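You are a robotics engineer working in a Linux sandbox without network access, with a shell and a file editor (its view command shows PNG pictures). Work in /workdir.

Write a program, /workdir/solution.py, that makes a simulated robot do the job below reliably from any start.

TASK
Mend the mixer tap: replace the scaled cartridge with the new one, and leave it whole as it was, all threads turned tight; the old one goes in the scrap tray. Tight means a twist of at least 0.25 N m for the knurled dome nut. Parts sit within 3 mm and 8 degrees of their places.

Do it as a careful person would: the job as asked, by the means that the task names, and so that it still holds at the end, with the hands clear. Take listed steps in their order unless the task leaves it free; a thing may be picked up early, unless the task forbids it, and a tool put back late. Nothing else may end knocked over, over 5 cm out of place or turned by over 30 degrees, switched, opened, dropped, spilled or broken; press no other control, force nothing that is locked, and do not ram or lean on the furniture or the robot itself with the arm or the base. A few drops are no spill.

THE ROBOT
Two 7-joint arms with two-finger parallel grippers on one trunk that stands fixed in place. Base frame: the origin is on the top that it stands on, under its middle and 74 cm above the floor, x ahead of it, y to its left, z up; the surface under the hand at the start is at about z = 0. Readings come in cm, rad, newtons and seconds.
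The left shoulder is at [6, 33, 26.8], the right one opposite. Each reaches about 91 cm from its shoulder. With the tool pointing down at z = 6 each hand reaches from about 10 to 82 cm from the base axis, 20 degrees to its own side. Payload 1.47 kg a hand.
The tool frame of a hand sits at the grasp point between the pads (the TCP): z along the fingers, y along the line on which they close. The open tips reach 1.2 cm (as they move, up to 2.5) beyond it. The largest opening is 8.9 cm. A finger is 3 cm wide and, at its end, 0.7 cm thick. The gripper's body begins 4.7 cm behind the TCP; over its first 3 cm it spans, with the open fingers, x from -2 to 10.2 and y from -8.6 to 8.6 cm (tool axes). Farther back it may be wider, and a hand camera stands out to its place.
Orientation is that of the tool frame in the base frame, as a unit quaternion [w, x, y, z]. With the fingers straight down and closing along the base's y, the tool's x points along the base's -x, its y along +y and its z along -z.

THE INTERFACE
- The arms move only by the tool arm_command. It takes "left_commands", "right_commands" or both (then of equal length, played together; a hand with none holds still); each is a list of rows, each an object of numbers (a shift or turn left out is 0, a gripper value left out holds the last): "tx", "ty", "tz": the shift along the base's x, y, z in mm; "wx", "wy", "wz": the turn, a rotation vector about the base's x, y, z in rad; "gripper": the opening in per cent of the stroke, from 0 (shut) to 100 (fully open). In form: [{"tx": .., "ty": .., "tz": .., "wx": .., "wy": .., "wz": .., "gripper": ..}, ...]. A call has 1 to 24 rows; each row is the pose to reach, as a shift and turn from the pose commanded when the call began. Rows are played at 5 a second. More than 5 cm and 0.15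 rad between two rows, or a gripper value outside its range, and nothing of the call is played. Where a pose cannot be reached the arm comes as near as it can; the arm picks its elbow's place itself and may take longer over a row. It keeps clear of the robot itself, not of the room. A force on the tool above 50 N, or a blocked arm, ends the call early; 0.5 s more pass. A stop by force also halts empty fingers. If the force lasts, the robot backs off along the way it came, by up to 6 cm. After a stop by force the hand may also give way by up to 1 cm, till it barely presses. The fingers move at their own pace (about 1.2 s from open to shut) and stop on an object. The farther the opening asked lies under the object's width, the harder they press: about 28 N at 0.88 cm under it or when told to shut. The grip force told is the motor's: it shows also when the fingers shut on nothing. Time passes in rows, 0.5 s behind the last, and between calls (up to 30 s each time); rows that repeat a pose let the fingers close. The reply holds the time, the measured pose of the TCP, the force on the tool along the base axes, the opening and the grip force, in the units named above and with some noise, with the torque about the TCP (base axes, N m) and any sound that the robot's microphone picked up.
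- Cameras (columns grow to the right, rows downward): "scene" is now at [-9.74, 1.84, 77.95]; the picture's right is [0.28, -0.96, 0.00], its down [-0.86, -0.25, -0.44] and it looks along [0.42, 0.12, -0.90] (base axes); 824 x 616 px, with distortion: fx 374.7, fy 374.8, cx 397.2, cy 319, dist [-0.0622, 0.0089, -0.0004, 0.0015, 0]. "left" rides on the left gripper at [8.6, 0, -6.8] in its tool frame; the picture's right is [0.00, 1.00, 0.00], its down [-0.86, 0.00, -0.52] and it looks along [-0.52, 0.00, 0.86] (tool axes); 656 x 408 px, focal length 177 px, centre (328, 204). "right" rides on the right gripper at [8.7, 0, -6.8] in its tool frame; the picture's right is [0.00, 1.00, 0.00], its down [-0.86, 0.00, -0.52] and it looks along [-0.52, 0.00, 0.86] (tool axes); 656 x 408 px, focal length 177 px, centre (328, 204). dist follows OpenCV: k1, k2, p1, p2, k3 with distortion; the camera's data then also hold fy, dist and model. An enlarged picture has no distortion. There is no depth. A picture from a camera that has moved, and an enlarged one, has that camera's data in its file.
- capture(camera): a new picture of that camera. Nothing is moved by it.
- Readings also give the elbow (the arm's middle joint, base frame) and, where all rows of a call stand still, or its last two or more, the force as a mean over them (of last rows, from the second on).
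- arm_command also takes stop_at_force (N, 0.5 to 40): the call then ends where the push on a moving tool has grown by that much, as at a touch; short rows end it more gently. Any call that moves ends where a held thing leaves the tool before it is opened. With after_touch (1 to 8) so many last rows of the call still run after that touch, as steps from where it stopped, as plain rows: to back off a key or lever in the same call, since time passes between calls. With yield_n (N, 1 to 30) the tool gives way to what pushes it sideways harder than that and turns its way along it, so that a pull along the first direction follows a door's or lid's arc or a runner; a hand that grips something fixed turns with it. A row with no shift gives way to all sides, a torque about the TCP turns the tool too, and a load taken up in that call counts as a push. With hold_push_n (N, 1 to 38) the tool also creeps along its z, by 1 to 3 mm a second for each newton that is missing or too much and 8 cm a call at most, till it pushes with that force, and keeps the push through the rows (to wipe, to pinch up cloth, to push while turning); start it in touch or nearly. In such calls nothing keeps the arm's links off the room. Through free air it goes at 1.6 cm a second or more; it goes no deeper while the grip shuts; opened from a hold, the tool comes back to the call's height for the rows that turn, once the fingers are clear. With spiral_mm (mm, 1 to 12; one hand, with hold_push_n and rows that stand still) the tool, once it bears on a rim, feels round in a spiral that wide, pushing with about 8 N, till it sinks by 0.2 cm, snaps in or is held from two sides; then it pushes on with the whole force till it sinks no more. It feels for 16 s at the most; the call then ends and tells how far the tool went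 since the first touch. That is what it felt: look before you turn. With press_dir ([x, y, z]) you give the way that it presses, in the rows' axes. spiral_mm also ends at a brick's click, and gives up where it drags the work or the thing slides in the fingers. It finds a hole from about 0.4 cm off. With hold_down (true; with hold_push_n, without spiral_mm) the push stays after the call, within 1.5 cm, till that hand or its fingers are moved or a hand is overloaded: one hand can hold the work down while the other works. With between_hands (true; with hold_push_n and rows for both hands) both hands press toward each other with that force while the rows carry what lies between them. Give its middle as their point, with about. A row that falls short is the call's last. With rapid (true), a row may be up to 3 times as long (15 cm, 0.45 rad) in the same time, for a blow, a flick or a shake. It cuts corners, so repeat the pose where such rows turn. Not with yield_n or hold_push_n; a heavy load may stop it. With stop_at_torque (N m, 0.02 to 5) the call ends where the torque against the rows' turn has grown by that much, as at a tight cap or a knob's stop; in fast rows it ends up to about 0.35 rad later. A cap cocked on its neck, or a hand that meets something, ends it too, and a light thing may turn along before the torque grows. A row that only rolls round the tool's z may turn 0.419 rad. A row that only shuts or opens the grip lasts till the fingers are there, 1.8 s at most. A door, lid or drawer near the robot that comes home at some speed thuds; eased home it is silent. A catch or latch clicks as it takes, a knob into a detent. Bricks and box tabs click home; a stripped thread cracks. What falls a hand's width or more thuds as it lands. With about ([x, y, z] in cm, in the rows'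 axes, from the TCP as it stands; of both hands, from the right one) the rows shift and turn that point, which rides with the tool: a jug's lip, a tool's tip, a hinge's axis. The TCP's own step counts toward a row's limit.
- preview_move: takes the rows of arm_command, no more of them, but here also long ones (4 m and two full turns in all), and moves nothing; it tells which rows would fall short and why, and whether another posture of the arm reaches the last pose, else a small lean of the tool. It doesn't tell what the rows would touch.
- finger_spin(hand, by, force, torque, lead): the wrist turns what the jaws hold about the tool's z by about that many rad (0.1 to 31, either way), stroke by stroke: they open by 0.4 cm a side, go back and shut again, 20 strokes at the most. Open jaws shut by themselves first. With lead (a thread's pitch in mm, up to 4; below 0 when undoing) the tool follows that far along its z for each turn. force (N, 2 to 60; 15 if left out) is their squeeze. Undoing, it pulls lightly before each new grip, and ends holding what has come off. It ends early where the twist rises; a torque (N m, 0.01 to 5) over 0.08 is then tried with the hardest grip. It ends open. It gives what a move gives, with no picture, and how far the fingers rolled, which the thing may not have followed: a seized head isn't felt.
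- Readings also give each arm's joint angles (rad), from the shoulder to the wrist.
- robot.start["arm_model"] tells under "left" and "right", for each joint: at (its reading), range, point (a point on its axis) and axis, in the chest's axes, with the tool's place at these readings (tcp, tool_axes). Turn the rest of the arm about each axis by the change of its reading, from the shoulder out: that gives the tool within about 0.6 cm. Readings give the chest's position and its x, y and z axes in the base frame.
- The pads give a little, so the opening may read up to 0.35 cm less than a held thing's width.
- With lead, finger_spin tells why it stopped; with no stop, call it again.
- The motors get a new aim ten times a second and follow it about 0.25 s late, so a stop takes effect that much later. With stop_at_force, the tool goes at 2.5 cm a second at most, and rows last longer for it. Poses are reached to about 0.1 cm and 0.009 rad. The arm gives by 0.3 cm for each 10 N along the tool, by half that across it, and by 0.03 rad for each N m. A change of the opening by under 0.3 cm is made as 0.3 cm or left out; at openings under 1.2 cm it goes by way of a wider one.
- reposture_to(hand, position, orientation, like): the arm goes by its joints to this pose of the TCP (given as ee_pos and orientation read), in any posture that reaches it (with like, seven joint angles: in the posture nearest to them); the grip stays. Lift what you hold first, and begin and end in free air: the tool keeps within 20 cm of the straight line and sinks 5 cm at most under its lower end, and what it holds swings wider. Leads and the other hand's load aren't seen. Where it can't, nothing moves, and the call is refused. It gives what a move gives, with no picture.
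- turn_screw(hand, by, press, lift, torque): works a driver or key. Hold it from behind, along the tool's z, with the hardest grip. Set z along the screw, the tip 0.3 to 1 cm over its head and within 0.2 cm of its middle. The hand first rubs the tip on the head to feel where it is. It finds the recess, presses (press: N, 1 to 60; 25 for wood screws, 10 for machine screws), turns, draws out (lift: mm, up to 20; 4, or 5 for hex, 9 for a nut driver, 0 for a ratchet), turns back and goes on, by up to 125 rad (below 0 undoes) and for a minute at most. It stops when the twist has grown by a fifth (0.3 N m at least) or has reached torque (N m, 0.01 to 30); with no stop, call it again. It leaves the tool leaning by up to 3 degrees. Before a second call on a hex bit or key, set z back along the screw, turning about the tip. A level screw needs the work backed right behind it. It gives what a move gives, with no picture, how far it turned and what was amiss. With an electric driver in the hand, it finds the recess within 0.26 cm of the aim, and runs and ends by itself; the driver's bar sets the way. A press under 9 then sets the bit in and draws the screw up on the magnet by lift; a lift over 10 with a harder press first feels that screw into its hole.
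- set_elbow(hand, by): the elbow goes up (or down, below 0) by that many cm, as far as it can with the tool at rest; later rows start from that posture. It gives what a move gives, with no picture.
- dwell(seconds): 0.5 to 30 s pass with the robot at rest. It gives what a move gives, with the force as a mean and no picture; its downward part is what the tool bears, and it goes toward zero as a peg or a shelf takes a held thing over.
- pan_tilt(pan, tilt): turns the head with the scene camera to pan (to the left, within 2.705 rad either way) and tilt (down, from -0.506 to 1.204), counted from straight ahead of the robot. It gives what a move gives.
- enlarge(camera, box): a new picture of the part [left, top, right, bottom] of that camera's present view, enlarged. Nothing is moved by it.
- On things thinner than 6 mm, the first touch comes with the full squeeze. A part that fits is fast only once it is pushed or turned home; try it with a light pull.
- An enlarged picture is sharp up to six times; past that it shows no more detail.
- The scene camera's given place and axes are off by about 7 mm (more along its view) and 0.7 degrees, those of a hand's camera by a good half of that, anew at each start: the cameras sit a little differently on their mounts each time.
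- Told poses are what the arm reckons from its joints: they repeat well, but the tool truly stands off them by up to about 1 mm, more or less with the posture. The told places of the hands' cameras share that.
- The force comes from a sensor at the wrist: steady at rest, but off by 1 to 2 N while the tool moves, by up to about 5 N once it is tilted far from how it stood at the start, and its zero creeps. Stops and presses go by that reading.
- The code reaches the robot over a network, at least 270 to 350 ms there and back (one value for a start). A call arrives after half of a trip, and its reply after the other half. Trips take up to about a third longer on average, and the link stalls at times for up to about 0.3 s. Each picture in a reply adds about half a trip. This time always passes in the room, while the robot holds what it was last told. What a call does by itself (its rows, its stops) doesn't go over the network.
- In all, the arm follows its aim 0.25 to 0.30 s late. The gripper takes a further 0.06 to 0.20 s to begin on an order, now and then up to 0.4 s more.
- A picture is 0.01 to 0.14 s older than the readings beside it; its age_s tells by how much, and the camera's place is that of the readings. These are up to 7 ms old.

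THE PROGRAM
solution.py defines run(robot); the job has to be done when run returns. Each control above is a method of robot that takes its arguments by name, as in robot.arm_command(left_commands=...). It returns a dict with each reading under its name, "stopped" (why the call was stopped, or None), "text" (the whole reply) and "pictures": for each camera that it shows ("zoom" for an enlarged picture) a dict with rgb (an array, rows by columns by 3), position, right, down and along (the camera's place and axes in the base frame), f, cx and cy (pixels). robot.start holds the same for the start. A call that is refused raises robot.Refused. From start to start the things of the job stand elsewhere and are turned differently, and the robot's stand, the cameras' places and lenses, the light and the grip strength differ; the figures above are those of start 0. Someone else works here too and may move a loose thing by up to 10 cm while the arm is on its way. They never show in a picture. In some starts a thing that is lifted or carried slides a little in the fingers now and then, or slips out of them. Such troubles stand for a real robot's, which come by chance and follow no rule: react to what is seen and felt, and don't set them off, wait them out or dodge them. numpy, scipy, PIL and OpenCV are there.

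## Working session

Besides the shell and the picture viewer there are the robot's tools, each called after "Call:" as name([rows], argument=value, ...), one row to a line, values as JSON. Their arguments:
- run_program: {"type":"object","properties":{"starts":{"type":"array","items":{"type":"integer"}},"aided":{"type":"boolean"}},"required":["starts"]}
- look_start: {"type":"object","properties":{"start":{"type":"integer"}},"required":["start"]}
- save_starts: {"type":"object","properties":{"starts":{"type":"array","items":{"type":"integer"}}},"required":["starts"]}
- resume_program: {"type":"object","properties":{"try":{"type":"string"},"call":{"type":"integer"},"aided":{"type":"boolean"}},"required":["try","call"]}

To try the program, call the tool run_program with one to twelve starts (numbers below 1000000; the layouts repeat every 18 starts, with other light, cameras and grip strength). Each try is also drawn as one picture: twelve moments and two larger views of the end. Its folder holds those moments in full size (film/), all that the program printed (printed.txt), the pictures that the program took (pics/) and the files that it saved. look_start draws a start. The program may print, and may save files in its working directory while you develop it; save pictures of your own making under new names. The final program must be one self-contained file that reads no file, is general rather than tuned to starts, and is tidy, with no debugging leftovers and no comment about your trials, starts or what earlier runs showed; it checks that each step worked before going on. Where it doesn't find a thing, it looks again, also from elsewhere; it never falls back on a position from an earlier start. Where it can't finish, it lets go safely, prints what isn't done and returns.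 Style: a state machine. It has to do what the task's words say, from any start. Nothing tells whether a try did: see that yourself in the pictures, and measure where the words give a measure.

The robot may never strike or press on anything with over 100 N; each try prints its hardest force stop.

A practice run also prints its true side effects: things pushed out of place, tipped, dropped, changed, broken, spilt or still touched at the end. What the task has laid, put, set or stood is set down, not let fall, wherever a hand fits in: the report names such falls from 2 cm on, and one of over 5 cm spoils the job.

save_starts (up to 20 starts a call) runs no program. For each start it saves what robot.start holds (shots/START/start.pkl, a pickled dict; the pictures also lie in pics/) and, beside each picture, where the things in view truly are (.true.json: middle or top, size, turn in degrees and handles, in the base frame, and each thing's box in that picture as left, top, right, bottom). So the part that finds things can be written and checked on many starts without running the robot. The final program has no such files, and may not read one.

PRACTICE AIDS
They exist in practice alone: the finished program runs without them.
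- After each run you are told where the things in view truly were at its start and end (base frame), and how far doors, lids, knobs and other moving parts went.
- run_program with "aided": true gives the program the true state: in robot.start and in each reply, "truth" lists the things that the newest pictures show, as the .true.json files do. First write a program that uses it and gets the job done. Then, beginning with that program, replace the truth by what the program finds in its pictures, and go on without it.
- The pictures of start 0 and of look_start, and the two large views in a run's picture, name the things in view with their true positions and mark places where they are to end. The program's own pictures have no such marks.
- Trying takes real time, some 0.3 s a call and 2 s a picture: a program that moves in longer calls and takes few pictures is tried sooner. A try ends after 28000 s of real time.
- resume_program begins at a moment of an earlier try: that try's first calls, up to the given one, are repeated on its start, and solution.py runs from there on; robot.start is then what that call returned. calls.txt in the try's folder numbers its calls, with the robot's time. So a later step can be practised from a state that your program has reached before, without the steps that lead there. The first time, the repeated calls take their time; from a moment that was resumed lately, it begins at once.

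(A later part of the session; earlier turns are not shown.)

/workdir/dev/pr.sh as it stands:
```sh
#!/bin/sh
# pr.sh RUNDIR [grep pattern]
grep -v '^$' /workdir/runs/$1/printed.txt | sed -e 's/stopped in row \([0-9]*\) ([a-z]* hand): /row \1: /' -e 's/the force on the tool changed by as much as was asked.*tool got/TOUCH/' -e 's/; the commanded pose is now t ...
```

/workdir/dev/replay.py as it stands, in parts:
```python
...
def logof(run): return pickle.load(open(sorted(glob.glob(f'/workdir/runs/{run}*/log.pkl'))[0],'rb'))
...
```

Call:
run_program(starts=[0,14,11,18,32,36,41,47], aided=true)

```text
start 0: the program ran to its end; ended at 153 s after 158 calls; force stops 0; side effects: none; picture: runs/023_start0/film.png
truly, at the start (base frame, cm): new cartridge middle [13.0, 10.1, 3.3], turned 11.0 degrees; knurled dome nut middle [18.0, 25.0, 10.9], turned 0.0 degrees; tap lever middle [18.0, 21.5, 14.1], turned 0.0 degrees; scrap top [18.9, -10.4, 0.4], turned -65.0 degrees; leaflet middle [39.6, 37.4, 13.3], turned -75.0 degrees; scrap tray middle [18.9, -10.4, 1.5], turned -65.0 degrees
truly, at the end (base frame, cm): new cartridge middle [13.0, 10.1, 3.3], turned 11.0 degrees; knurled dome nut middle [18.0, 25.0, 10.9], turned 57.0 degrees; tap lever middle [32.0, 3.0, 1.7], turned -81.0 degrees; scaled cartridge middle [18.0, 25.0, 11.0], turned 0.0 degrees; scrap top [18.9, -10.4, 0.4], turned -65.0 degrees; leaflet middle [39.6, 37.4, 13.3], turned -75.0 degrees; scrap tray middle [18.9, -10.4, 1.5], turned -65.0 degrees
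m would meet the other arm; short by 2.3 cm and 0.0 rad; another posture of the arm reach
[156 t128]    preview: right hand would fall short: row 1, 2, 3, 4, 5, 6, 7, 8, 9, 10, 11, 12, 13, 14, 15, 16 (row 1: the arm would meet the other arm; short by 2.3 cm and 0.0 rad; another post
[157 t128]    preview: right hand would fall short: row 1, 2, 3, 4, 5, 6, 7, 8, 9 (row 1: the arm would meet the other arm; short by 2.3 cm and 0.0 rad; another posture of the arm reaches the l
[158 t128]    preview: right hand would fall short: row 1, 2, 3, 4, 5, 6, 7, 8, 9, 10, 11, 12, 13 (row 1: the arm would meet the other arm; short by 2.3 cm and 0.0 rad; no clear posture reaches
Setback in undoing the dome nut: the dome nut is out of reach.
[158 t128] == withdraw cpu 19
Not done: undoing the dome nut; putting the scaled cartridge in the tray; fitting the new cartridge; setting the dome nut on; tightening the dome nut; setting the lever on; pressing the lever home; the last look
[159 t153] END cpu 19

start 14: the program ran to its end; ended at 743 s after 405 calls; force stops 0; side effects: none; picture: runs/023_start14/film.png
truly, at the start (base frame, cm): new cartridge middle [18.5, -40.4, 3.3], turned 101.0 degrees; knurled dome nut middle [26.9, -15.5, 10.9], turned 45.0 degrees; tap lever middle [29.3, -18.0, 14.1], turned 45.0 degrees; scrap top [44.7, -34.5, 0.4], turned -51.0 degrees; leaflet middle [49.5, -8.0, 13.3], turned -38.0 degrees
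truly, at the end (base frame, cm): new cartridge middle [26.9, -15.5, 11.0], turned 45.0 degrees; knurled dome nut middle [26.9, -15.5, 10.9], turned -116.0 degrees; tap lever middle [29.3, -18.0, 14.1], turned 46.0 degrees; scaled cartridge middle [44.9, -34.5, 3.7], turned 88.0 degrees; scrap top [44.7, -34.5, 0.4], turned -51.0 degrees; scrap tray middle [44.7, -34.5, 1.5], turned -51.0 degrees; leaflet middle [49.5, -8.0, 13.3], turned -38.0 degrees
15.52  12.64] yaw 46 tilt 1 | err [-0.03  0.09  0.11] 1deg truetilt 0
[373 t688] == latch_lever cpu 28
[379 t700]     arm_command right stopped: stopped in row 10 (right hand): the force on the tool changed by as much as was asked; the commanded pose now lies on the row's line, as far along as the tool got [] p [26.85, -15.41, 17.53] F [-0.5, 0.2, 1.0] w 0.0
[395 t724]     arm_command right stopped: None ['heard: snap'] p [26.77, -15.49, 17.41] F [-2.8, -1.1, 31.5] w 0.0
[396 t726]   pressed to [ 26.72 -15.59  17.42]
[399 t729]   examine lever right merit 0.81 at [ 26.8  -15.41  12.49] yaw 45 tilt 1 | err [-0.08  0.16  0.05] -1deg truetilt 0
[399 t729] == inspect cpu 28
[404 t737]   examine old right merit 0.79 at [ 44.95 -34.38   0.41] yaw 86 tilt 0 | err [0.06 0.12 0.  ] -2deg truetilt 0
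[405 t737]   examine tray right merit 0.90 at [ 44.82 -34.46  -0.02] yaw 129 tilt 0 | err [ 0.12  0.04 -0.05] -0deg truetilt 0
[405 t737] == withdraw cpu 30
The tap is mended.
[406 t743] END cpu 30

start 11: the program ran to its end; ended at 582 s after 307 calls; force stops 0; side effects: none; picture: runs/023_start11/film.png
truly, at the start (base frame, cm): new cartridge middle [48.5, -52.0, 3.3], turned -138.0 degrees; knurled dome nut middle [34.0, -22.6, 10.9], turned 45.0 degrees; tap lever middle [36.4, -25.1, 14.1], turned 45.0 degrees; scrap top [55.0, -33.9, 0.4], turned -28.0 degrees; leaflet middle [49.9, -0.1, 13.3], turned -47.0 degrees; scrap tray middle [55.0, -33.9, 1.5], turned -28.0 degrees
truly, at the end (base frame, cm): new cartridge middle [34.0, -22.6, 11.0], turned -135.0 degrees; knurled dome nut middle [34.0, -22.6, 10.9], turned -28.0 degrees; tap lever middle [36.4, -25.1, 14.1], turned 45.0 degrees; scaled cartridge middle [55.2, -33.4, 3.7], turned 90.0 degrees; scrap top [55.0, -33.9, 0.4], turned -28.0 degrees; scrap tray middle [55.0, -33.9, 1.5], turned -28.0 degrees; leaflet middle [49.9, -0.1, 13.3], turned -47.0 degrees
.6   12.63] yaw 45 tilt 3 | err [ 0.07 -0.06  0.64] 0deg truetilt 5 BAD
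[281 t535] == latch_lever cpu 24
[287 t548]     arm_command right stopped: stopped in row 10 (right hand): the force on the tool changed by as much as was asked; the commanded pose now lies on the row's line, as far along as the tool got [] p [34.02, -22.62, 17.59] F [-0.3, 0.3, 0.7] w 0.0
[297 t563]     arm_command right stopped: None ['heard: snap'] p [34.0, -22.6, 17.45] F [-4.2, -0.7, 18.6] w 0.0
[298 t565]   pressed to [ 34.   -22.59  17.47]
[301 t568]   examine lever right merit 0.62 at [ 34.01 -22.59  12.45] yaw 45 tilt 0 | err [0.02 0.09 0.05] -0deg truetilt 0
[301 t568] == inspect cpu 24
[306 t576]   examine old right merit 0.75 at [ 55.36 -33.42   0.41] yaw 89 tilt 0 | err [ 0.15 -0.01  0.  ] -1deg truetilt 0
[307 t576]   examine tray right merit 0.83 at [ 55.26 -33.85  -0.04] yaw 152 tilt 0 | err [ 0.25  0.05 -0.09] -0deg truetilt 0
[307 t576] == withdraw cpu 26
The tap is mended.
[308 t582] END cpu 26

start 18: the program ran to its end; ended at 152 s after 156 calls; force stops 0; side effects: none; picture: runs/023_start18/film.png
truly, at the start (base frame, cm): new cartridge middle [13.0, 10.1, 3.3], turned 11.0 degrees; knurled dome nut middle [18.0, 25.0, 10.9], turned 0.0 degrees; tap lever middle [18.0, 21.5, 14.1], turned 0.0 degrees; scrap top [18.9, -10.4, 0.4], turned -65.0 degrees; leaflet middle [39.6, 37.4, 13.3], turned -75.0 degrees; scrap tray middle [18.9, -10.4, 1.5], turned -65.0 degrees
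truly, at the end (base frame, cm): new cartridge middle [13.0, 10.1, 3.3], turned 11.0 degrees; knurled dome nut middle [18.0, 25.0, 10.9], turned 58.0 degrees; tap lever middle [31.9, 2.9, 1.7], turned -80.0 degrees; scaled cartridge middle [18.0, 25.0, 11.0], turned 0.0 degrees; scrap top [18.9, -10.4, 0.4], turned -65.0 degrees; leaflet middle [39.6, 37.4, 13.3], turned -75.0 degrees; scrap tray middle [18.9, -10.4, 1.5], turned -65.0 degrees
other arm; short by 2.2 cm and 0.0 rad; another posture of the arm reaches the last pose)
[154 t126]    preview: right hand would fall short: row 1, 2, 3, 4, 5, 6, 7, 8, 9, 10, 11, 12, 13, 14, 15, 16, 17 (row 1: the arm would meet the other arm; short by 2.2 cm and 0.0 rad; another 
[155 t126]    preview: right hand would fall short: row 1, 2, 3, 4, 5, 6, 7 (row 1: the arm would meet the other arm; short by 2.2 cm and 0.0 rad; another posture of the arm reaches the last po
[156 t126]    preview: right hand would fall short: row 1, 2, 3, 4, 5, 10, 11, 12 (row 1: the arm would meet the other arm; short by 2.2 cm and 0.0 rad; no clear posture reaches the last pose f
Setback in undoing the dome nut: the dome nut is out of reach.
[156 t126] == withdraw cpu 18
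Not done: undoing the dome nut; putting the scaled cartridge in the tray; fitting the new cartridge; setting the dome nut on; tightening the dome nut; setting the lever on; pressing the lever home; the last look
[157 t152] END cpu 18

start 32: the program ran to its end; ended at 655 s after 359 calls; force stops 0; side effects: none; picture: runs/023_start32/film.png
truly, at the start (base frame, cm): new cartridge middle [18.5, -40.4, 3.3], turned 101.0 degrees; knurled dome nut middle [26.9, -15.5, 10.9], turned 45.0 degrees; tap lever middle [29.3, -18.0, 14.1], turned 45.0 degrees; scrap top [44.7, -34.5, 0.4], turned -51.0 degrees; leaflet middle [49.5, -8.0, 13.3], turned -38.0 degrees; scrap tray middle [44.7, -34.5, 1.5], turned -51.0 degrees
truly, at the end (base frame, cm): new cartridge middle [26.9, -15.5, 11.0], turned 46.0 degrees; knurled dome nut middle [26.9, -15.5, 10.9], turned 88.0 degrees; tap lever middle [29.4, -17.9, 14.1], turned 46.0 degrees; scaled cartridge middle [44.4, -34.2, 3.7], turned 88.0 degrees; scrap top [44.7, -34.5, 0.4], turned -51.0 degrees; scrap tray middle [44.7, -34.5, 1.5], turned -51.0 degrees; leaflet middle [49.5, -8.0, 13.3], turned -38.0 degrees
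12.68] yaw 46 tilt 2 | err [ 0.06 -0.07  0.4 ] -0deg truetilt 3 BAD
[331 t605] == latch_lever cpu 35
[337 t618]     arm_command right stopped: stopped in row 10 (right hand): the force on the tool changed by as much as was asked; the commanded pose now lies on the row's line, as far along as the tool got [] p [26.93, -15.59, 17.6] F [-0.4, -0.7, 1.0] w 0.0
[349 t636]     arm_command right stopped: None ['heard: snap'] p [26.87, -15.58, 17.47] F [-1.5, -4.7, 23.8] w 0.0
[350 t637]   pressed to [ 26.78 -15.65  17.48]
[353 t640]   examine lever right merit 0.92 at [ 26.88 -15.61  12.37] yaw 46 tilt 0 | err [-0.06 -0.06 -0.03] 0deg truetilt 0
[353 t640] == inspect cpu 36
[358 t649]   examine old right merit 0.77 at [ 44.39 -34.21   0.42] yaw 88 tilt 0 | err [-0.01 -0.    0.01] -0deg truetilt 0
[359 t649]   examine tray right merit 0.85 at [ 44.78 -34.6    0.01] yaw 129 tilt 0 | err [ 0.08 -0.1  -0.  ] -0deg truetilt 0
[359 t649] == withdraw cpu 37
The tap is mended.
[360 t655] END cpu 37

start 36: the program ran to its end; ended at 153 s after 153 calls; force stops 0; side effects: none; picture: runs/023_start36/film.png
truly, at the start (base frame, cm): new cartridge middle [13.0, 10.1, 3.3], turned 11.0 degrees; knurled dome nut middle [18.0, 25.0, 10.9], turned 0.0 degrees; tap lever middle [18.0, 21.5, 14.1], turned 0.0 degrees; scrap top [18.9, -10.4, 0.4], turned -65.0 degrees; leaflet middle [39.6, 37.4, 13.3], turned -75.0 degrees; scrap tray middle [18.9, -10.4, 1.5], turned -65.0 degrees
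truly, at the end (base frame, cm): new cartridge middle [13.0, 10.1, 3.3], turned 11.0 degrees; knurled dome nut middle [18.0, 25.0, 10.9], turned 57.0 degrees; tap lever middle [32.1, 3.0, 1.7], turned -80.0 degrees; scaled cartridge middle [18.0, 25.0, 11.0], turned 0.0 degrees; scrap top [18.9, -10.4, 0.4], turned -65.0 degrees; leaflet middle [39.6, 37.4, 13.3], turned -75.0 degrees; scrap tray middle [18.9, -10.4, 1.5], turned -65.0 degrees
, 12, 13, 14, 15, 16, 17, 18 (row 1: the arm would meet the other arm; short by 2.3 cm and 0.0 rad; anot
[151 t126]    preview: right hand would fall short: row 1, 2, 3 (row 1: the arm would meet the other arm; short by 2.3 cm and 0.0 rad; another posture of the arm reaches the last pose)
[152 t126]    preview: right hand would fall short: row 1, 2, 3, 4 (row 1: the arm would meet the other arm; short by 2.3 cm and 0.0 rad; another posture of the arm reaches the last pose)
[153 t126]    preview: right hand would fall short: row 1, 2, 3, 10, 11, 12 (row 1: the arm would meet the other arm; short by 2.3 cm and 0.0 rad; no clear posture reaches the last pose from he
Setback in undoing the dome nut: the dome nut is out of reach.
[153 t126] == withdraw cpu 18
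Not done: undoing the dome nut; putting the scaled cartridge in the tray; fitting the new cartridge; setting the dome nut on; tightening the dome nut; setting the lever on; pressing the lever home; the last look
[154 t153] END cpu 18

start 41: the program ran to its end; ended at 625 s after 312 calls; force stops 0; side effects: none; picture: runs/023_start41/film.png
truly, at the start (base frame, cm): new cartridge middle [29.5, -32.1, 3.3], turned -7.0 degrees; knurled dome nut middle [23.0, -15.0, 10.9], turned 0.0 degrees; tap lever middle [23.0, -18.5, 14.1], turned 0.0 degrees; scrap top [17.2, -47.9, 0.4], turned -92.0 degrees; scrap tray middle [17.2, -47.9, 1.5], turned -92.0 degrees; leaflet middle [50.8, -11.6, 13.3], turned -102.0 degrees
truly, at the end (base frame, cm): new cartridge middle [23.0, -15.0, 11.0], turned 0.0 degrees; knurled dome nut middle [23.0, -15.0, 10.9], turned -79.0 degrees; tap lever middle [23.0, -18.5, 14.1], turned 0.0 degrees; scaled cartridge middle [16.8, -47.9, 3.7], turned -144.0 degrees; scrap top [17.2, -47.9, 0.4], turned -92.0 degrees; scrap tray middle [17.2, -47.9, 1.5], turned -92.0 degrees
97 -14.91  12.56] yaw -1 tilt 1 | err [-0.1   0.16  0.12] -1deg truetilt 1
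[284 t574] == latch_lever cpu 25
[290 t586]     arm_command right stopped: stopped in row 10 (right hand): the force on the tool changed by as much as was asked; the commanded pose now lies on the row's line, as far along as the tool got [] p [23.02, -14.98, 17.58] F [-0.3, -0.2, 1.3] w 0.0
[301 t603]     arm_command right stopped: None ['heard: snap'] p [23.05, -15.0, 17.45] F [-2.9, -2.9, 22.0] w 0.0
[302 t605]   pressed to [ 23.03 -15.02  17.46]
[305 t608]   examine lever right merit 0.71 at [ 23.   -14.97  12.43] yaw 0 tilt 0 | err [0.01 0.13 0.03] 0deg truetilt 0
[305 t608] == inspect cpu 26
[311 t619]   examine old right merit 0.83 at [ 16.86 -47.86   0.41] yaw -144 tilt 0 | err [0.05 0.03 0.01] -0deg truetilt 0
[312 t619]   examine tray right merit 0.94 at [ 17.24 -47.92   0.  ] yaw 89 tilt 0 | err [ 0.04 -0.02 -0.  ] 1deg truetilt 0
[312 t619] == withdraw cpu 27
The tap is mended.
[313 t625] END cpu 27

start 47: the program ran to its end; ended at 675 s after 364 calls; force stops 0; side effects: none; picture: runs/023_start47/film.png
truly, at the start (base frame, cm): new cartridge middle [48.5, -52.0, 3.3], turned -138.0 degrees; knurled dome nut middle [34.0, -22.6, 10.9], turned 45.0 degrees; tap lever middle [36.4, -25.1, 14.1], turned 45.0 degrees; scrap top [55.0, -33.9, 0.4], turned -28.0 degrees; leaflet middle [49.9, -0.1, 13.3], turned -47.0 degrees
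truly, at the end (base frame, cm): knurled dome nut middle [34.0, -22.6, 10.9], turned -80.0 degrees; tap lever middle [36.4, -25.0, 14.1], turned 46.0 degrees; scaled cartridge middle [55.0, -33.8, 3.7], turned 89.0 degrees; scrap top [55.0, -33.9, 0.4], turned -28.0 degrees; scrap tray middle [55.0, -33.9, 1.5], turned -28.0 degrees; leaflet middle [49.9, -0.1, 13.3], turned -47.0 degrees
03 -22.65  12.57] yaw 46 tilt 1 | err [0.01 0.   0.15] 0deg truetilt 1
[336 t626] == latch_lever cpu 34
[342 t638]     arm_command right stopped: stopped in row 10 (right hand): the force on the tool changed by as much as was asked; the commanded pose now lies on the row's line, as far along as the tool got [] p [33.95, -22.61, 17.58] F [-0.6, -0.1, 0.3] w 0.0
[354 t656]     arm_command right stopped: None ['heard: snap'] p [33.92, -22.6, 17.44] F [-4.5, -0.6, 22.0] w 0.0
[355 t658]   pressed to [ 33.93 -22.6   17.45]
[358 t661]   examine lever right merit 0.68 at [ 33.91 -22.67  12.34] yaw 46 tilt 0 | err [-0.02 -0.02 -0.06] 0deg truetilt 0
[358 t661] == inspect cpu 35
[363 t669]   examine old right merit 0.81 at [ 55.02 -33.75   0.41] yaw 89 tilt 0 | err [0.01 0.04 0.01] -0deg truetilt 0
[364 t669]   examine tray right merit 0.74 at [ 55.15 -33.88  -0.02] yaw 152 tilt 0 | err [ 0.15  0.02 -0.04] -0deg truetilt 0
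[364 t669] == withdraw cpu 36
The tap is mended.
[365 t675] END cpu 36
```

```bash
cd /workdir; dev/pr.sh 023_start0 | head -60 | cut -c1-260; cat dev/k1.py dev/k3.py dev/k4.py
```

```text
[1 t0] == survey cpu 1
[2 t0]   examine leaflet right merit 0.70 at [39.63 38.15  0.47] yaw -73 tilt 1 | err [0.19 0.57 0.05] 2deg truetilt 0
[3 t0]   examine leaflet scene merit 0.75 at [40.96 36.64  0.28] yaw -75 tilt 1 | err [ 1.54 -0.64  0.  ] -0deg truetilt 0
[3 t0]   seek leaflet merit 0.75
[4 t0]   examine whole right merit 0.75 at [18.   25.38  0.74] yaw 0 tilt 1
[4 t0]   seek whole merit 0.75
[5 t0]   examine tray left merit 0.98 at [ 19.5  -10.29  -0.01] yaw 114 tilt 1 | err [ 0.6   0.1  -0.07] -1deg truetilt 0 BAD
[5 t0]   seek tray merit 0.98
[6 t0]   examine new scene merit 0.67 at [13.58  9.39  0.18] yaw -167 tilt 1 | err [ 0.54 -0.7   0.16] 2deg truetilt 0 BAD
[7 t0]   examine new right merit 0.68 at [12.85 10.47  0.03] yaw 11 tilt 1 | err [-0.16  0.33  0.01] -0deg truetilt 0 BAD
[8 t0]   examine new left merit 0.55 at [13.6  10.14 -0.  ] yaw 9 tilt 0 | err [ 0.59  0.05 -0.01] -2deg truetilt 0 BAD
[8 t0]   seek new merit 0.68
[8 t0] == measure_tap cpu 11
[41 t62]   calibrated right 8 tap [18.12 25.02 -0.  ] -0.2 [18.0, 25.0, 10.9] 0.0 [ 0.19 -0.06  0.66] [ 0.15 -0.62 -0.1 ]
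[46 t70]   examine leaflet right merit 0.72 at [39.87 37.5   0.  ] yaw -74 tilt 1 | err [ 0.28 -0.07 -0.29] 1deg truetilt 0
[46 t70] == remove_lever cpu 17
[47 t70]    preview: right hand would fall short: row 20, 21, 22 (row 20: the arm would meet the other arm; short by 1.1 cm and 0.0 rad; another posture of the arm reaches the last pose)
[54 t84]  right took lever lean 0 roll 0.5 w 3.76 square True
[55 t86]     right stopped: None ['heard: pop'] p [18.12, 24.97, 17.45] F [-0.2, 0.6, -1.7] w 3.76
[63 t95]   load lever seen True at [35.32  3.53  7.42] yaw -81 tilt 0 | err [ 0.06  0.   -0.08] -0deg truetilt 0
[66 t101]     right stopped: row 7: TOUCH p [35.41, 3.62, 2.73] F [-0.3, 0.5, -0.1] w 3.76
[66 t101]   lowered lever to [35.36  3.54  0.  ] left -0.05
[69 t104]   examine lever right merit 0.89 at [35.44  3.64 -0.02] yaw -81 tilt 0 | err [ 0.07  0.1  -0.03] 0deg truetilt 0
[69 t104] == remove_nut cpu 17
[76 t117]  right took nut lean 0 roll -0.8 w 5.28 square True
[78 t117]    preview: right hand would fall short: row 8 (row 8: the arm would meet the other arm; short by 0.0 cm and 0.14 rad; no clear posture reaches the last pose from here; it does with 
[80 t120]    stroke done 1.00 of -1.6..1.0 turned 1.00 M [ 0.03  0.11 -0.03] F [-0.3  2.6 -0.2] j [ 0.23 -0.14 -0.07]
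[83 t124]     right stopped: row 7: TOUCH p [18.03, 25.09, 12.22] F [-0.5, 0.6, -0.2] w 5.28
Setback in undoing the dome nut: the hand has no room to turn the dome nut.
[86 t128] == take_stock cpu 18
[86 t128] == remove_nut cpu 18
[87 t128]    preview: right hand would fall short: row 1, 2, 3, 4, 5, 6, 7, 8 (row 1: the arm would meet the other arm; short by 2.3 cm and 0.0 rad; another posture of the arm reaches the last
[88 t128]    preview: right hand would fall short: row 1, 2, 3, 4, 5, 6, 7, 8, 9, 10 (row 1: the arm would meet the other arm; short by 2.3 cm and 0.0 rad; another posture of the arm reaches t
[89 t128]    preview: right hand would fall short: row 1, 2, 3, 4, 5, 6, 7, 8, 9, 10, 11, 12 (row 1: the arm would meet the other arm; short by 2.3 cm and 0.0 rad; another posture of the arm r
[90 t128]    preview: right hand would fall short: row 1, 2, 3, 4, 5, 6 (row 1: the arm would meet the other arm; short by 2.3 cm and 0.0 rad; no clear posture reaches the last pose from here;
[91 t128]    preview: right hand would fall short: row 1, 2, 3, 4, 5, 6, 7, 8, 9, 10, 11, 12, 13, 14, 15, 16, 17, 18, 19, 20, 21, 22, 23, 24 (row 1: the arm would meet the other arm; short by 
[92 t128]    preview: right hand would fall short: row 1, 2, 3, 4, 5, 6, 7, 8, 9, 10, 11, 12, 13, 14 (row 1: the arm would meet the other arm; short by 2.3 cm and 0.0 rad; another posture of t
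[93 t128]    preview: right hand would fall short: row 1, 2, 3, 4, 5, 6, 7 (row 1: the arm would meet the other arm; short by 2.3 cm and 0.0 rad; another posture of the arm reaches the last po
[94 t128]    preview: right hand would fall short: row 1, 2, 3, 4, 5 (row 1: the arm would meet the other arm; short by 2.3 cm and 0.0 rad; no clear posture reaches the last pose from here; it
[95 t128]    preview: right hand would fall short: row 1, 2, 3, 4, 5, 6, 7, 8, 9, 10, 11 (row 1: the arm would meet the other arm; short by 2.3 cm and 0.0 rad; another posture of the arm reach
[96 t128]    preview: right hand would fall short: row 1, 2, 3, 4, 5, 6, 7, 8, 9, 10, 11, 12, 13, 14, 15, 16 (row 1: the arm would meet the other arm; short by 2.3 cm and 0.0 rad; another post
[97 t128]    preview: right hand would fall short: row 1, 2, 3, 4, 5, 6, 7, 8, 9 (row 1: the arm would meet the other arm; short by 2.3 cm and 0.0 rad; another posture of the arm reaches the l
[98 t128]    preview: right hand would fall short: row 1, 2, 3, 4, 5, 6, 7, 8, 9, 10, 11, 12, 13 (row 1: the arm would meet the other arm; short by 2.3 cm and 0.0 rad; no clear posture reaches
Setback in undoing the dome nut: the dome nut is out of reach.
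[98 t128] == take_stock cpu 18
[98 t128] == remove_nut cpu 18
[99 t128]    preview: right hand would fall short: row 1, 2, 3, 4, 5, 6, 7, 8 (row 1: the arm would meet the other arm; short by 2.3 cm and 0.0 rad; another posture of the arm reaches the last
[100 t128]    preview: right hand would fall short: row 1, 2, 3, 4, 5, 6, 7, 8, 9, 10 (row 1: the arm would meet the other arm; short by 2.3 cm and 0.0 rad; another posture of the arm reaches t
[101 t128]    preview: right hand would fall short: row 1, 2, 3, 4, 5, 6, 7, 8, 9, 10, 11, 12 (row 1: the arm would meet the other arm; short by 2.3 cm and 0.0 rad; another posture of the arm r
[102 t128]    preview: right hand would fall short: row 1, 2, 3, 4, 5, 6 (row 1: the arm would meet the other arm; short by 2.3 cm and 0.0 rad; no clear posture reaches the last pose from here;
[103 t128]    preview: right hand would fall short: row 1, 2, 3, 4, 5, 6, 7, 8, 9, 10, 11, 12, 13, 14, 15, 16, 17, 18, 19, 20, 21, 22, 23, 24 (row 1: the arm would meet the other arm; short by 
[104 t128]    preview: right hand would fall short: row 1, 2, 3, 4, 5, 6, 7, 8, 9, 10, 11, 12, 13, 14 (row 1: the arm would meet the other arm; short by 2.3 cm and 0.0 rad; another posture of t
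[105 t128]    preview: right hand would fall short: row 1, 2, 3, 4, 5, 6, 7 (row 1: the arm would meet the other arm; short by 2.3 cm and 0.0 rad; another posture of the arm reaches the last po
[106 t128]    preview: right hand would fall short: row 1, 2, 3, 4, 5 (row 1: the arm would meet the other arm; short by 2.3 cm and 0.0 rad; no clear posture reaches the last pose from here; it
[107 t128]    preview: right hand would fall short: row 1, 2, 3, 4, 5, 6, 7, 8, 9, 10, 11 (row 1: the arm would meet the other arm; short by 2.3 cm and 0.0 rad; another posture of the arm reach
[108 t128]    preview: right hand would fall short: row 1, 2, 3, 4, 5, 6, 7, 8, 9, 10, 11, 12, 13, 14, 15, 16 (row 1: the arm would meet the other arm; short by 2.3 cm and 0.0 rad; another post
[109 t128]    preview: right hand would fall short: row 1, 2, 3, 4, 5, 6, 7, 8, 9 (row 1: the arm would meet the other arm; short by 2.3 cm and 0.0 rad; another posture of the arm reaches the l
[110 t128]    preview: right hand would fall short: row 1, 2, 3, 4, 5, 6, 7, 8, 9, 10, 11, 12, 13 (row 1: the arm would meet the other arm; short by 2.3 cm and 0.0 rad; no clear posture reaches
Setback in undoing the dome nut: the dome nut is out of reach.
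[110 t128] == take_stock cpu 18
from replay import *
np.set_printoptions(precision=2,suppress=True,linewidth=190,legacy='1.25')
L=logof(sys.argv[1])
for i in map(int,sys.argv[2:]):
    n,a,r=L[i]; side='left' if 'left_commands' in a or a.get('hand')=='left' else 'right'
    rows=a.get(side+'_commands')
    print(i,n,{k:v for k,v in a.items() if 'commands' not in k},rows and (len(rows),{k:round(v,2) for k,v in rows[-1].items() if abs(v)>.005 or k=='gripper'}),'->',r.get(side+'_ee_pos'),r.get(side+'_ft_force'),r.get(side+'_moment'),r.get(side+'_grip_width'))
from replay import *
np.set_printoptions(precision=2,suppress=True,linewidth=190,legacy='1.25')
L=logof(sys.argv[1]); g=program(False)
class R: start=unpack(L[0][2])
link=g['Link'](R); arms=[g['Arm'](link,s) for s in('right','left')]
for i in map(int,sys.argv[2:]):
    link.now=L[i][2]; a,b=arms[0].balls(),arms[1].balls()
    d=np.linalg.norm(a[:,None,:3]-b[:,:3],axis=2)-a[:,3:]-b[:,3]; k=np.unravel_index(d.argmin(),d.shape)
    print(i,'gap',d.min(),k,len(a),a[k[0]],b[k[1]],link.now['left_joint angles'],link.now['right_joint angles'],link.now['left_elbow'],link.now['left_ee_pos'])
from replay import *
np.set_printoptions(precision=2,suppress=True,linewidth=190,legacy='1.25')
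L=logof(sys.argv[1]); side=sys.argv[2]
for i in range(int(sys.argv[3]),int(sys.argv[4])):
    n,a,r=L[i]
    if side+'_joint angles' in r:
        rows=a.get(side+'_commands')
        print(i,n[:5],f"t{r['t']:.1f}",rows and (len(rows),{k:round(v,2) for k,v in rows[-1].items() if abs(v)>.005 or k=='gripper'}),r[side+'_joint angles'],r[side+'_ee_pos'],r[side+'_elbow'])
```

View /workdir/runs/023_start0/film.png

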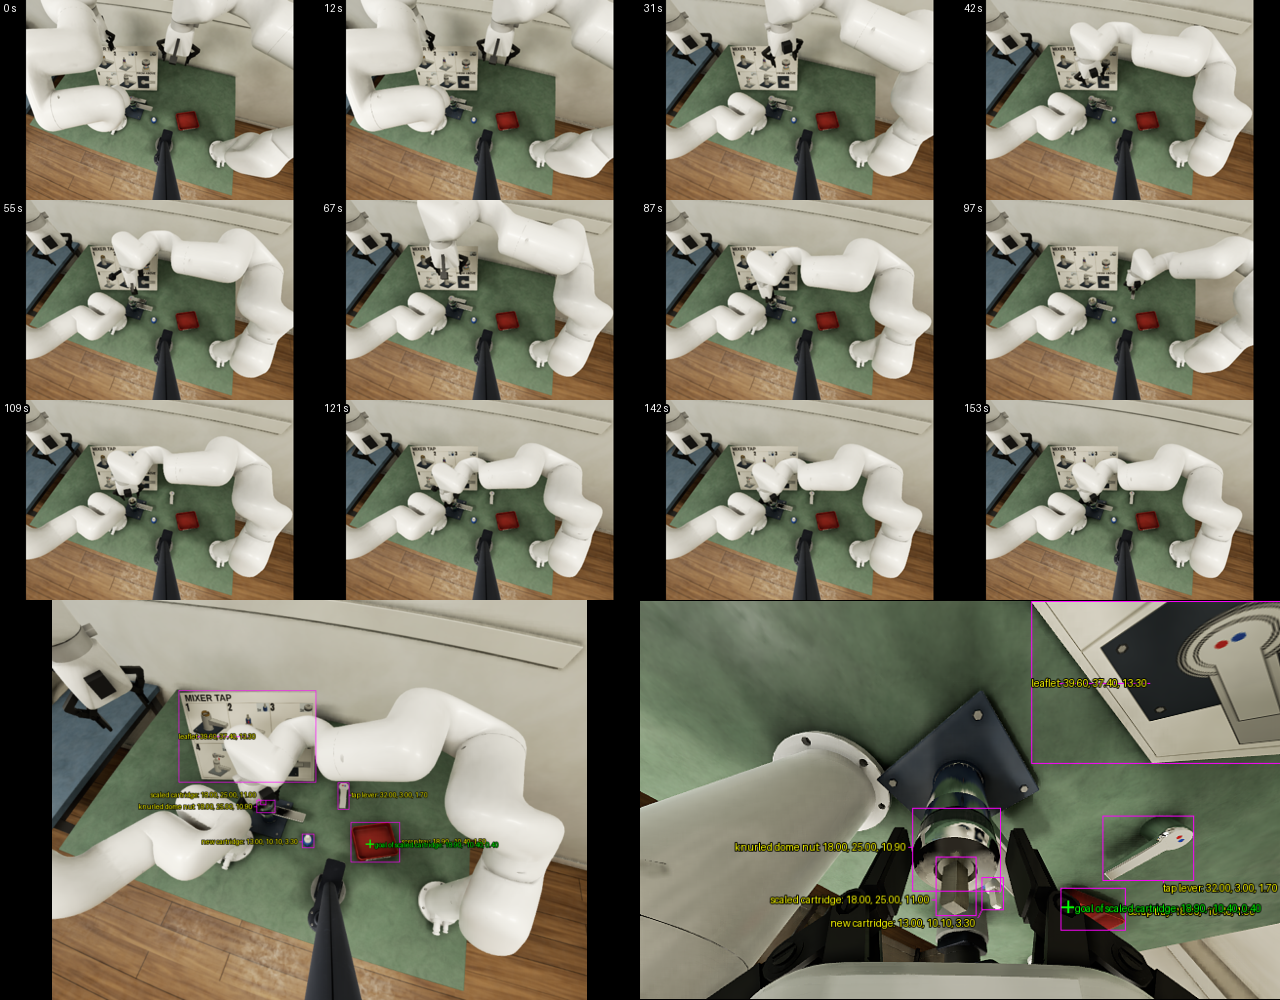

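```bash
cd /workdir/dev; python k4.py 023_start0 right 70 88; python k3.py 023_start0 76 80 83 85 86; python - <<'E'
from replay import *
L=logof('023_start0')
for i in (47,77,78,79,84,85,86,87,158):
    print(i,L[i][0],[l[:330] for l in L[i][2]['text'].splitlines() if not any(l.startswith(k) for k in('t:','left_','right_','chest','head'))])
E
```

```text
70 arm_c t109.0 (15, {'tx': -172.87, 'ty': 213.85, 'tz': 109.27, 'wz': 0.1, 'gripper': 79.21}) [1.173, 0.454, 0.237, 1.583, -0.112, 1.112, 0.916] [18.06, 24.98, 18.2] [11.59, -16.41, 50.88]
71 repos t110.2 None [1.335, 0.452, 0.037, 1.569, -0.016, 1.121, 0.855] [18.14, 25.01, 18.17] [9.9, -15.89, 50.91]
72 arm_c t111.2 (1, {'tz': -15.0, 'gripper': 79.21}) [1.333, 0.466, 0.038, 1.595, -0.019, 1.084, 0.857] [18.15, 24.98, 16.61] [10.01, -15.6, 50.59]
73 arm_c t112.2 (1, {}) [1.333, 0.466, 0.038, 1.595, -0.019, 1.082, 0.857] [18.13, 24.99, 16.62] [10.01, -15.6, 50.59]
74 arm_c t114.8 (5, {'tz': -45.0}) [1.33, 0.518, 0.042, 1.649, -0.024, 0.977, 0.86] [18.16, 25.01, 12.14] [10.27, -14.42, 49.7]
75 arm_c t117.0 (1, {'gripper': 0.0}) [1.33, 0.517, 0.042, 1.649, -0.024, 0.976, 0.86] [18.14, 25.04, 12.18] [10.28, -14.5, 49.69]
79 arm_c t119.6 (3, {'tz': 0.24, 'wz': 1.0}) [1.176, 0.525, 0.23, 1.653, -0.138, 0.977, -0.068] [18.03, 25.1, 12.22] [12.29, -14.88, 49.61]
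80 arm_c t121.0 (3, {}) [1.175, 0.525, 0.23, 1.653, -0.138, 0.976, -0.07] [18.03, 25.09, 12.22] [12.29, -14.88, 49.61]
81 arm_c t122.0 (1, {'tx': -0.06, 'ty': 0.34}) [1.175, 0.525, 0.23, 1.653, -0.138, 0.976, -0.07] [18.03, 25.09, 12.22] [12.29, -14.88, 49.61]
82 arm_c t124.3 (10, {'tz': 10.0}) [1.175, 0.525, 0.232, 1.653, -0.138, 0.976, -0.073] [18.03, 25.09, 12.22] [12.29, -14.88, 49.61]
83 arm_c t125.3 (1, {'tx': 0.89, 'ty': -0.68, 'tz': -0.39, 'wz': -0.01}) [1.178, 0.529, 0.23, 1.646, -0.14, 0.984, -0.063] [18.03, 25.1, 12.22] [12.31, -14.81, 49.52]
84 arm_c t126.8 (1, {'gripper': 71.69}) [1.175, 0.525, 0.229, 1.651, -0.138, 0.983, -0.065] [18.19, 24.95, 12.22] [12.3, -14.9, 49.58]
85 arm_c t128.0 (7, {'wz': -2.6}) [1.251, 0.52, 0.134, 1.651, -0.079, 0.979, 0.487] [18.2, 24.99, 12.19] [11.29, -14.71, 49.72]
47 preview_move ['every row is in reach']
77 preview_move ['right hand would fall short: row 8 (row 8: the arm would meet the other arm; short by 0.0 cm and 0.14 rad; no clear posture reaches the last pose from here; it does with the tool turned by [-0.14, 0.227, 0.0] rad about the base axes)']
78 preview_move ['every row is in reach']
79 arm_command ["right joints allow a turn about the tool's z of: [3.665, -0.349]"]
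84 arm_command ["right joints allow a turn about the tool's z of: [3.491, -0.349]"]
85 arm_command ['right hand out of reach, approached as far as the arm can: row 2 (row 2: the arm would meet the other arm; short by 0.0 cm and 0.157 rad)', "right joints allow a turn about the tool's z of: [2.967, -1.047]"]
86 preview_move ['right hand would fall short: row 1, 2, 3, 4, 5, 6, 7, 8 (row 1: the arm would meet the other arm; short by 2.3 cm and 0.0 rad; another posture of the arm reaches the last pose)']
87 preview_move ['right hand would fall short: row 1, 2, 3, 4, 5, 6, 7, 8, 9, 10 (row 1: the arm would meet the other arm; short by 2.3 cm and 0.0 rad; another posture of the arm reaches the last pose)']
158 arm_command ['right hand out of reach, approached as far as the arm can: row 1 (row 1: the arm would meet the other arm; short by 3.0 cm and 0.0 rad)', "right joints allow a turn about the tool's z of: [2.967, -1.047]"]Traceback (most recent call last):
  File "/workdir/dev/k3.py", line 7, in <module>
    link.now=L[i][2]; a,b=arms[0].balls(),arms[1].balls()
                          ~~~~~~~~~~~~~^^
  File "/workdir/src/b_arm.py", line 165, in balls
    return self.balls_at(self.opening, *self.reading("joint angles"))
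                         ^^^^^^^^^^^^
  File "/workdir/src/b_arm.py", line 95, in opening
    return float(self.reading("grip_width"))
                 ~~~~~~~~~~~~^^^^^^^^^^^^^^
  File "/workdir/src/b_arm.py", line 85, in reading
    return np.array(self.link.now[f"{self.side}_{name}"], float)
                    ~~~~~~~~~~~~~^^^^^^^^^^^^^^^^^^^^^^^
KeyError: 'right_grip_width'
```

```bash
cd /workdir; dev/pr.sh 021_start0 'took|stroke|preview|Setb' | head -24 | cut -c1-210; echo; dev/pr.sh 022_start0 'took|stroke|preview|Setb|blocked' | head -24 | cut -c1-210; cd dev; python k3.py 021_start0 80;  python k3.py 022_start0 80
```

```text
[47 t70]    preview: right hand would fall short: row 20, 21, 22 (row 20: the arm would meet the other arm; short by 1.1 cm and 0.0 rad; another posture of the arm reaches the last pose)
[54 t85]  right took lever lean 0 roll 0.5 w 3.76 square True
[75 t117]  right took nut lean 0 roll -0.8 w 5.28 square True
[78 t119]    stroke done 1.40 of -1.6..1.4 turned 1.40 M [ 0.03 -0.03 -0.01] F [-1.8  1.9 -0.2] j [ 0.28 -0.17 -0.45]
[87 t136]    stroke done 1.40 of -1.6..1.4 turned 4.40 M [-0.08  0.03 -0.04] F [-2.3 -3.5  1.4] j [ 0.51 -0.32 -0.35]
[96 t154]    stroke done 1.40 of -1.6..1.4 turned 7.40 M [-0.04 -0.09 -0.04] F [-3.  -1.6  0.2] j [ 0.56 -0.36 -0.33]
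[105 t171]    stroke done 1.40 of -1.6..1.4 turned 10.40 M [-0.02 -0.13 -0.05] F [-3.2 -1.3  0. ] j [ 0.53 -0.33 -0.34]
Setback in undoing the dome nut: reposture_to was refused: it found no way there; nothing moved.
[113 t182]    preview: right hand would fall short: row 1 (row 1: the arm would meet the other arm; short by 1.4 cm and 0.0 rad; another posture of the arm reaches the last pose)
[114 t182]    preview: right hand would fall short: row 1, 2 (row 1: the arm would meet the other arm; short by 2.2 cm and 0.0 rad; another posture of the arm reaches the last pose)
[115 t182]    preview: right hand would fall short: row 1 (row 1: the arm would meet the other arm; short by 1.4 cm and 0.0 rad; another posture of the arm reaches the last pose)
[116 t182]    preview: right hand would fall short: row 1 (row 1: the arm would meet the other arm; short by 1.4 cm and 0.0 rad; another posture of the arm reaches the last pose)
[117 t182]    preview: right hand would fall short: row 1 (row 1: the arm would meet the other arm; short by 1.4 cm and 0.0 rad; another posture of the arm reaches the last pose)
[118 t182]    preview: right hand would fall short: row 1, 2 (row 1: the arm would meet the other arm; short by 1.4 cm and 0.0 rad; another posture of the arm reaches the last pose)
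[119 t182]    preview: right hand would fall short: row 1 (row 1: the arm would meet the other arm; short by 1.4 cm and 0.0 rad; another posture of the arm reaches the last pose)
[120 t182]    preview: right hand would fall short: row 1 (row 1: the arm would meet the other arm; short by 1.4 cm and 0.0 rad; another posture of the arm reaches the last pose)
[121 t182]    preview: right hand would fall short: row 1 (row 1: the arm would meet the other arm; short by 1.4 cm and 0.0 rad; another posture of the arm reaches the last pose)
[122 t182]    preview: right hand would fall short: row 1, 2 (row 1: the arm would meet the other arm; short by 3.0 cm and 0.0 rad; another posture of the arm reaches the last pose)
[123 t182]    preview: right hand would fall short: row 1, 2, 3 (row 1: the arm would meet the other arm; short by 3.0 cm and 0.0 rad; another posture of the arm reaches the last pose)
[124 t182]    preview: right hand would fall short: row 1 (row 1: the arm would meet the other arm; short by 3.0 cm and 0.0 rad; another posture of the arm reaches the last pose)
Setback in undoing the dome nut: there is no way to bring the dome nut to its place.
Setback in putting the scaled cartridge in the tray: the fingers missed the scaled cartridge.
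Setback in putting the scaled cartridge in the tray: the scaled cartridge is nowhere to be seen.
Setback in putting the scaled cartridge in the tray: the scaled cartridge is nowhere to be seen.

[47 t70]    preview: right hand would fall short: row 20, 21, 22 (row 20: the arm would meet the other arm; short by 1.1 cm and 0.0 rad; another posture of the arm reaches the last pose)
[55 t86]  right took lever lean 0 roll 0.5 w 3.76 square True
[77 t119]  right took nut lean 0 roll -0.8 w 5.28 square True
[80 t122]    stroke done 1.20 of -1.6..1.2 turned 1.20 M [-0.06 -0.12 -0.04] F [-2.2  2.1 -0.1] j [ 0.24 -0.15 -0.27]
[86 t131]    stroke done 1.20 of -1.6..1.2 turned 4.00 M [-0.11 -0.01 -0.04] F [-2.8  0.7  1.9] j [ 0.31 -0.19 -0.5 ]
[92 t141]    stroke done 1.20 of -1.6..1.2 turned 6.80 M [ 0.    0.1  -0.01] F [-2.7  1.1  1.3] j [ 0.33 -0.2  -0.5 ]
[98 t150]    stroke done 1.20 of -1.6..1.2 turned 9.60 M [ 0.02  0.02 -0.04] F [-1.7 -1.7  0.8] j [ 0.35 -0.21 -0.48]
[104 t160]    stroke done 1.20 of -1.6..1.2 turned 12.40 M [-0.02 -0.13  0.02] F [-3.3  0.4  0.6] j [ 0.37 -0.22 -0.49]
[110 t170]    stroke done 1.20 of -1.6..1.2 turned 15.20 M [-0.2   0.19 -0.05] F [-4.1 -0.6  2.1] j [ 0.39 -0.23 -0.48]
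[116 t180]    stroke done 1.20 of -1.6..1.2 turned 18.00 M [-0.05 -0.09 -0.02] F [-2.5  2.   0. ] j [ 0.4  -0.24 -0.46]
[122 t189]    stroke done 1.20 of -1.6..1.2 turned 20.80 M [-0.07  0.02 -0.04] F [-4.   0.5  0.3] j [ 0.41 -0.25 -0.47]
[128 t200]    stroke done 1.20 of -1.6..1.2 turned 23.60 M [-0.08  0.19 -0.05] F [-3.8  1.9  0.7] j [ 0.43 -0.26 -0.47]
[134 t209]    stroke done 1.20 of -1.6..1.2 turned 26.40 M [-0.01 -0.04 -0.05] F [-2.4  1.4 -0.2] j [ 0.44 -0.27 -0.45]
[140 t218]    stroke done 1.20 of -1.6..1.2 turned 29.20 M [-0.08  0.01 -0.05] F [-4.4  0.5  1.9] j [ 0.45 -0.27 -0.47]
[146 t228]    stroke done 1.20 of -1.6..1.2 turned 32.00 M [-0.06 -0.1  -0.01] F [-4.7  2.1  0.5] j [ 0.46 -0.28 -0.46]
[152 t238]    stroke done 1.20 of -1.6..1.2 turned 34.80 M [-0.18 -0.06 -0.05] F [-2.9 -2.   1.9] j [ 0.47 -0.28 -0.44]
[158 t249]    stroke done 1.20 of -1.6..1.2 turned 37.60 M [-0.14  0.2  -0.05] F [-3.6  1.7  0. ] j [ 0.48 -0.29 -0.45]
[164 t259]    stroke done 1.20 of -1.6..1.2 turned 40.40 M [-0.03 -0.06 -0.03] F [-4.6  1.3  0.9] j [ 0.49 -0.29 -0.46]
[170 t268]    stroke done 1.20 of -1.6..1.2 turned 43.20 M [-0.05 -0.07 -0.05] F [-2.9 -1.9  2. ] j [ 0.49 -0.3  -0.43]
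[176 t278]    stroke done 1.20 of -1.6..1.2 turned 46.00 M [-0.1  -0.07 -0.03] F [-4.   1.2  1.8] j [ 0.5  -0.3  -0.44]
Setback in undoing the dome nut: the dome nut is still on its thread.
[185 t289]    preview: right hand would fall short: row 8, 9, 10, 11, 12, 13, 14, 15, 16 (row 8: the arm would meet the other arm; short by 0.0 cm and 0.052 rad; no clear posture reaches the la
[186 t289]    preview: right hand would fall short: row 9, 10, 11, 12, 13, 14 (row 9: the arm would meet the other arm; short by 0.0 cm and 0.175 rad; no clear posture reaches the last pose fro
[187 t289]    preview: right hand would fall short: row 9, 10, 11, 12 (row 9: the arm would meet the other arm; short by 0.0 cm and 0.157 rad; no clear posture reaches the last pose from here; 
80 gap 1.1694789071311336 (69, 8) 78 [12.52 23.06 26.73  1.9 ] [ 4.06 25.74 26.77  5.8 ] [0.26, -1.075, -0.593, 2.154, -0.552, 1.923, 0.791] [1.14, 0.531, 0.276, 1.651, -0.164, 0.979, -0.449] [-16.09, 41.91, 44.59] [19.02, 55.47, 37.99]
80 gap 0.7540131363615545 (69, 8) 78 [12.37 24.1  26.71  1.9 ] [ 4.08 25.74 26.77  5.8 ] [0.258, -1.073, -0.592, 2.152, -0.552, 1.927, 0.787] [1.162, 0.527, 0.246, 1.653, -0.147, 0.976, -0.267] [-16.1, 41.9, 44.61] [18.93, 55.5, 38.01]
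```

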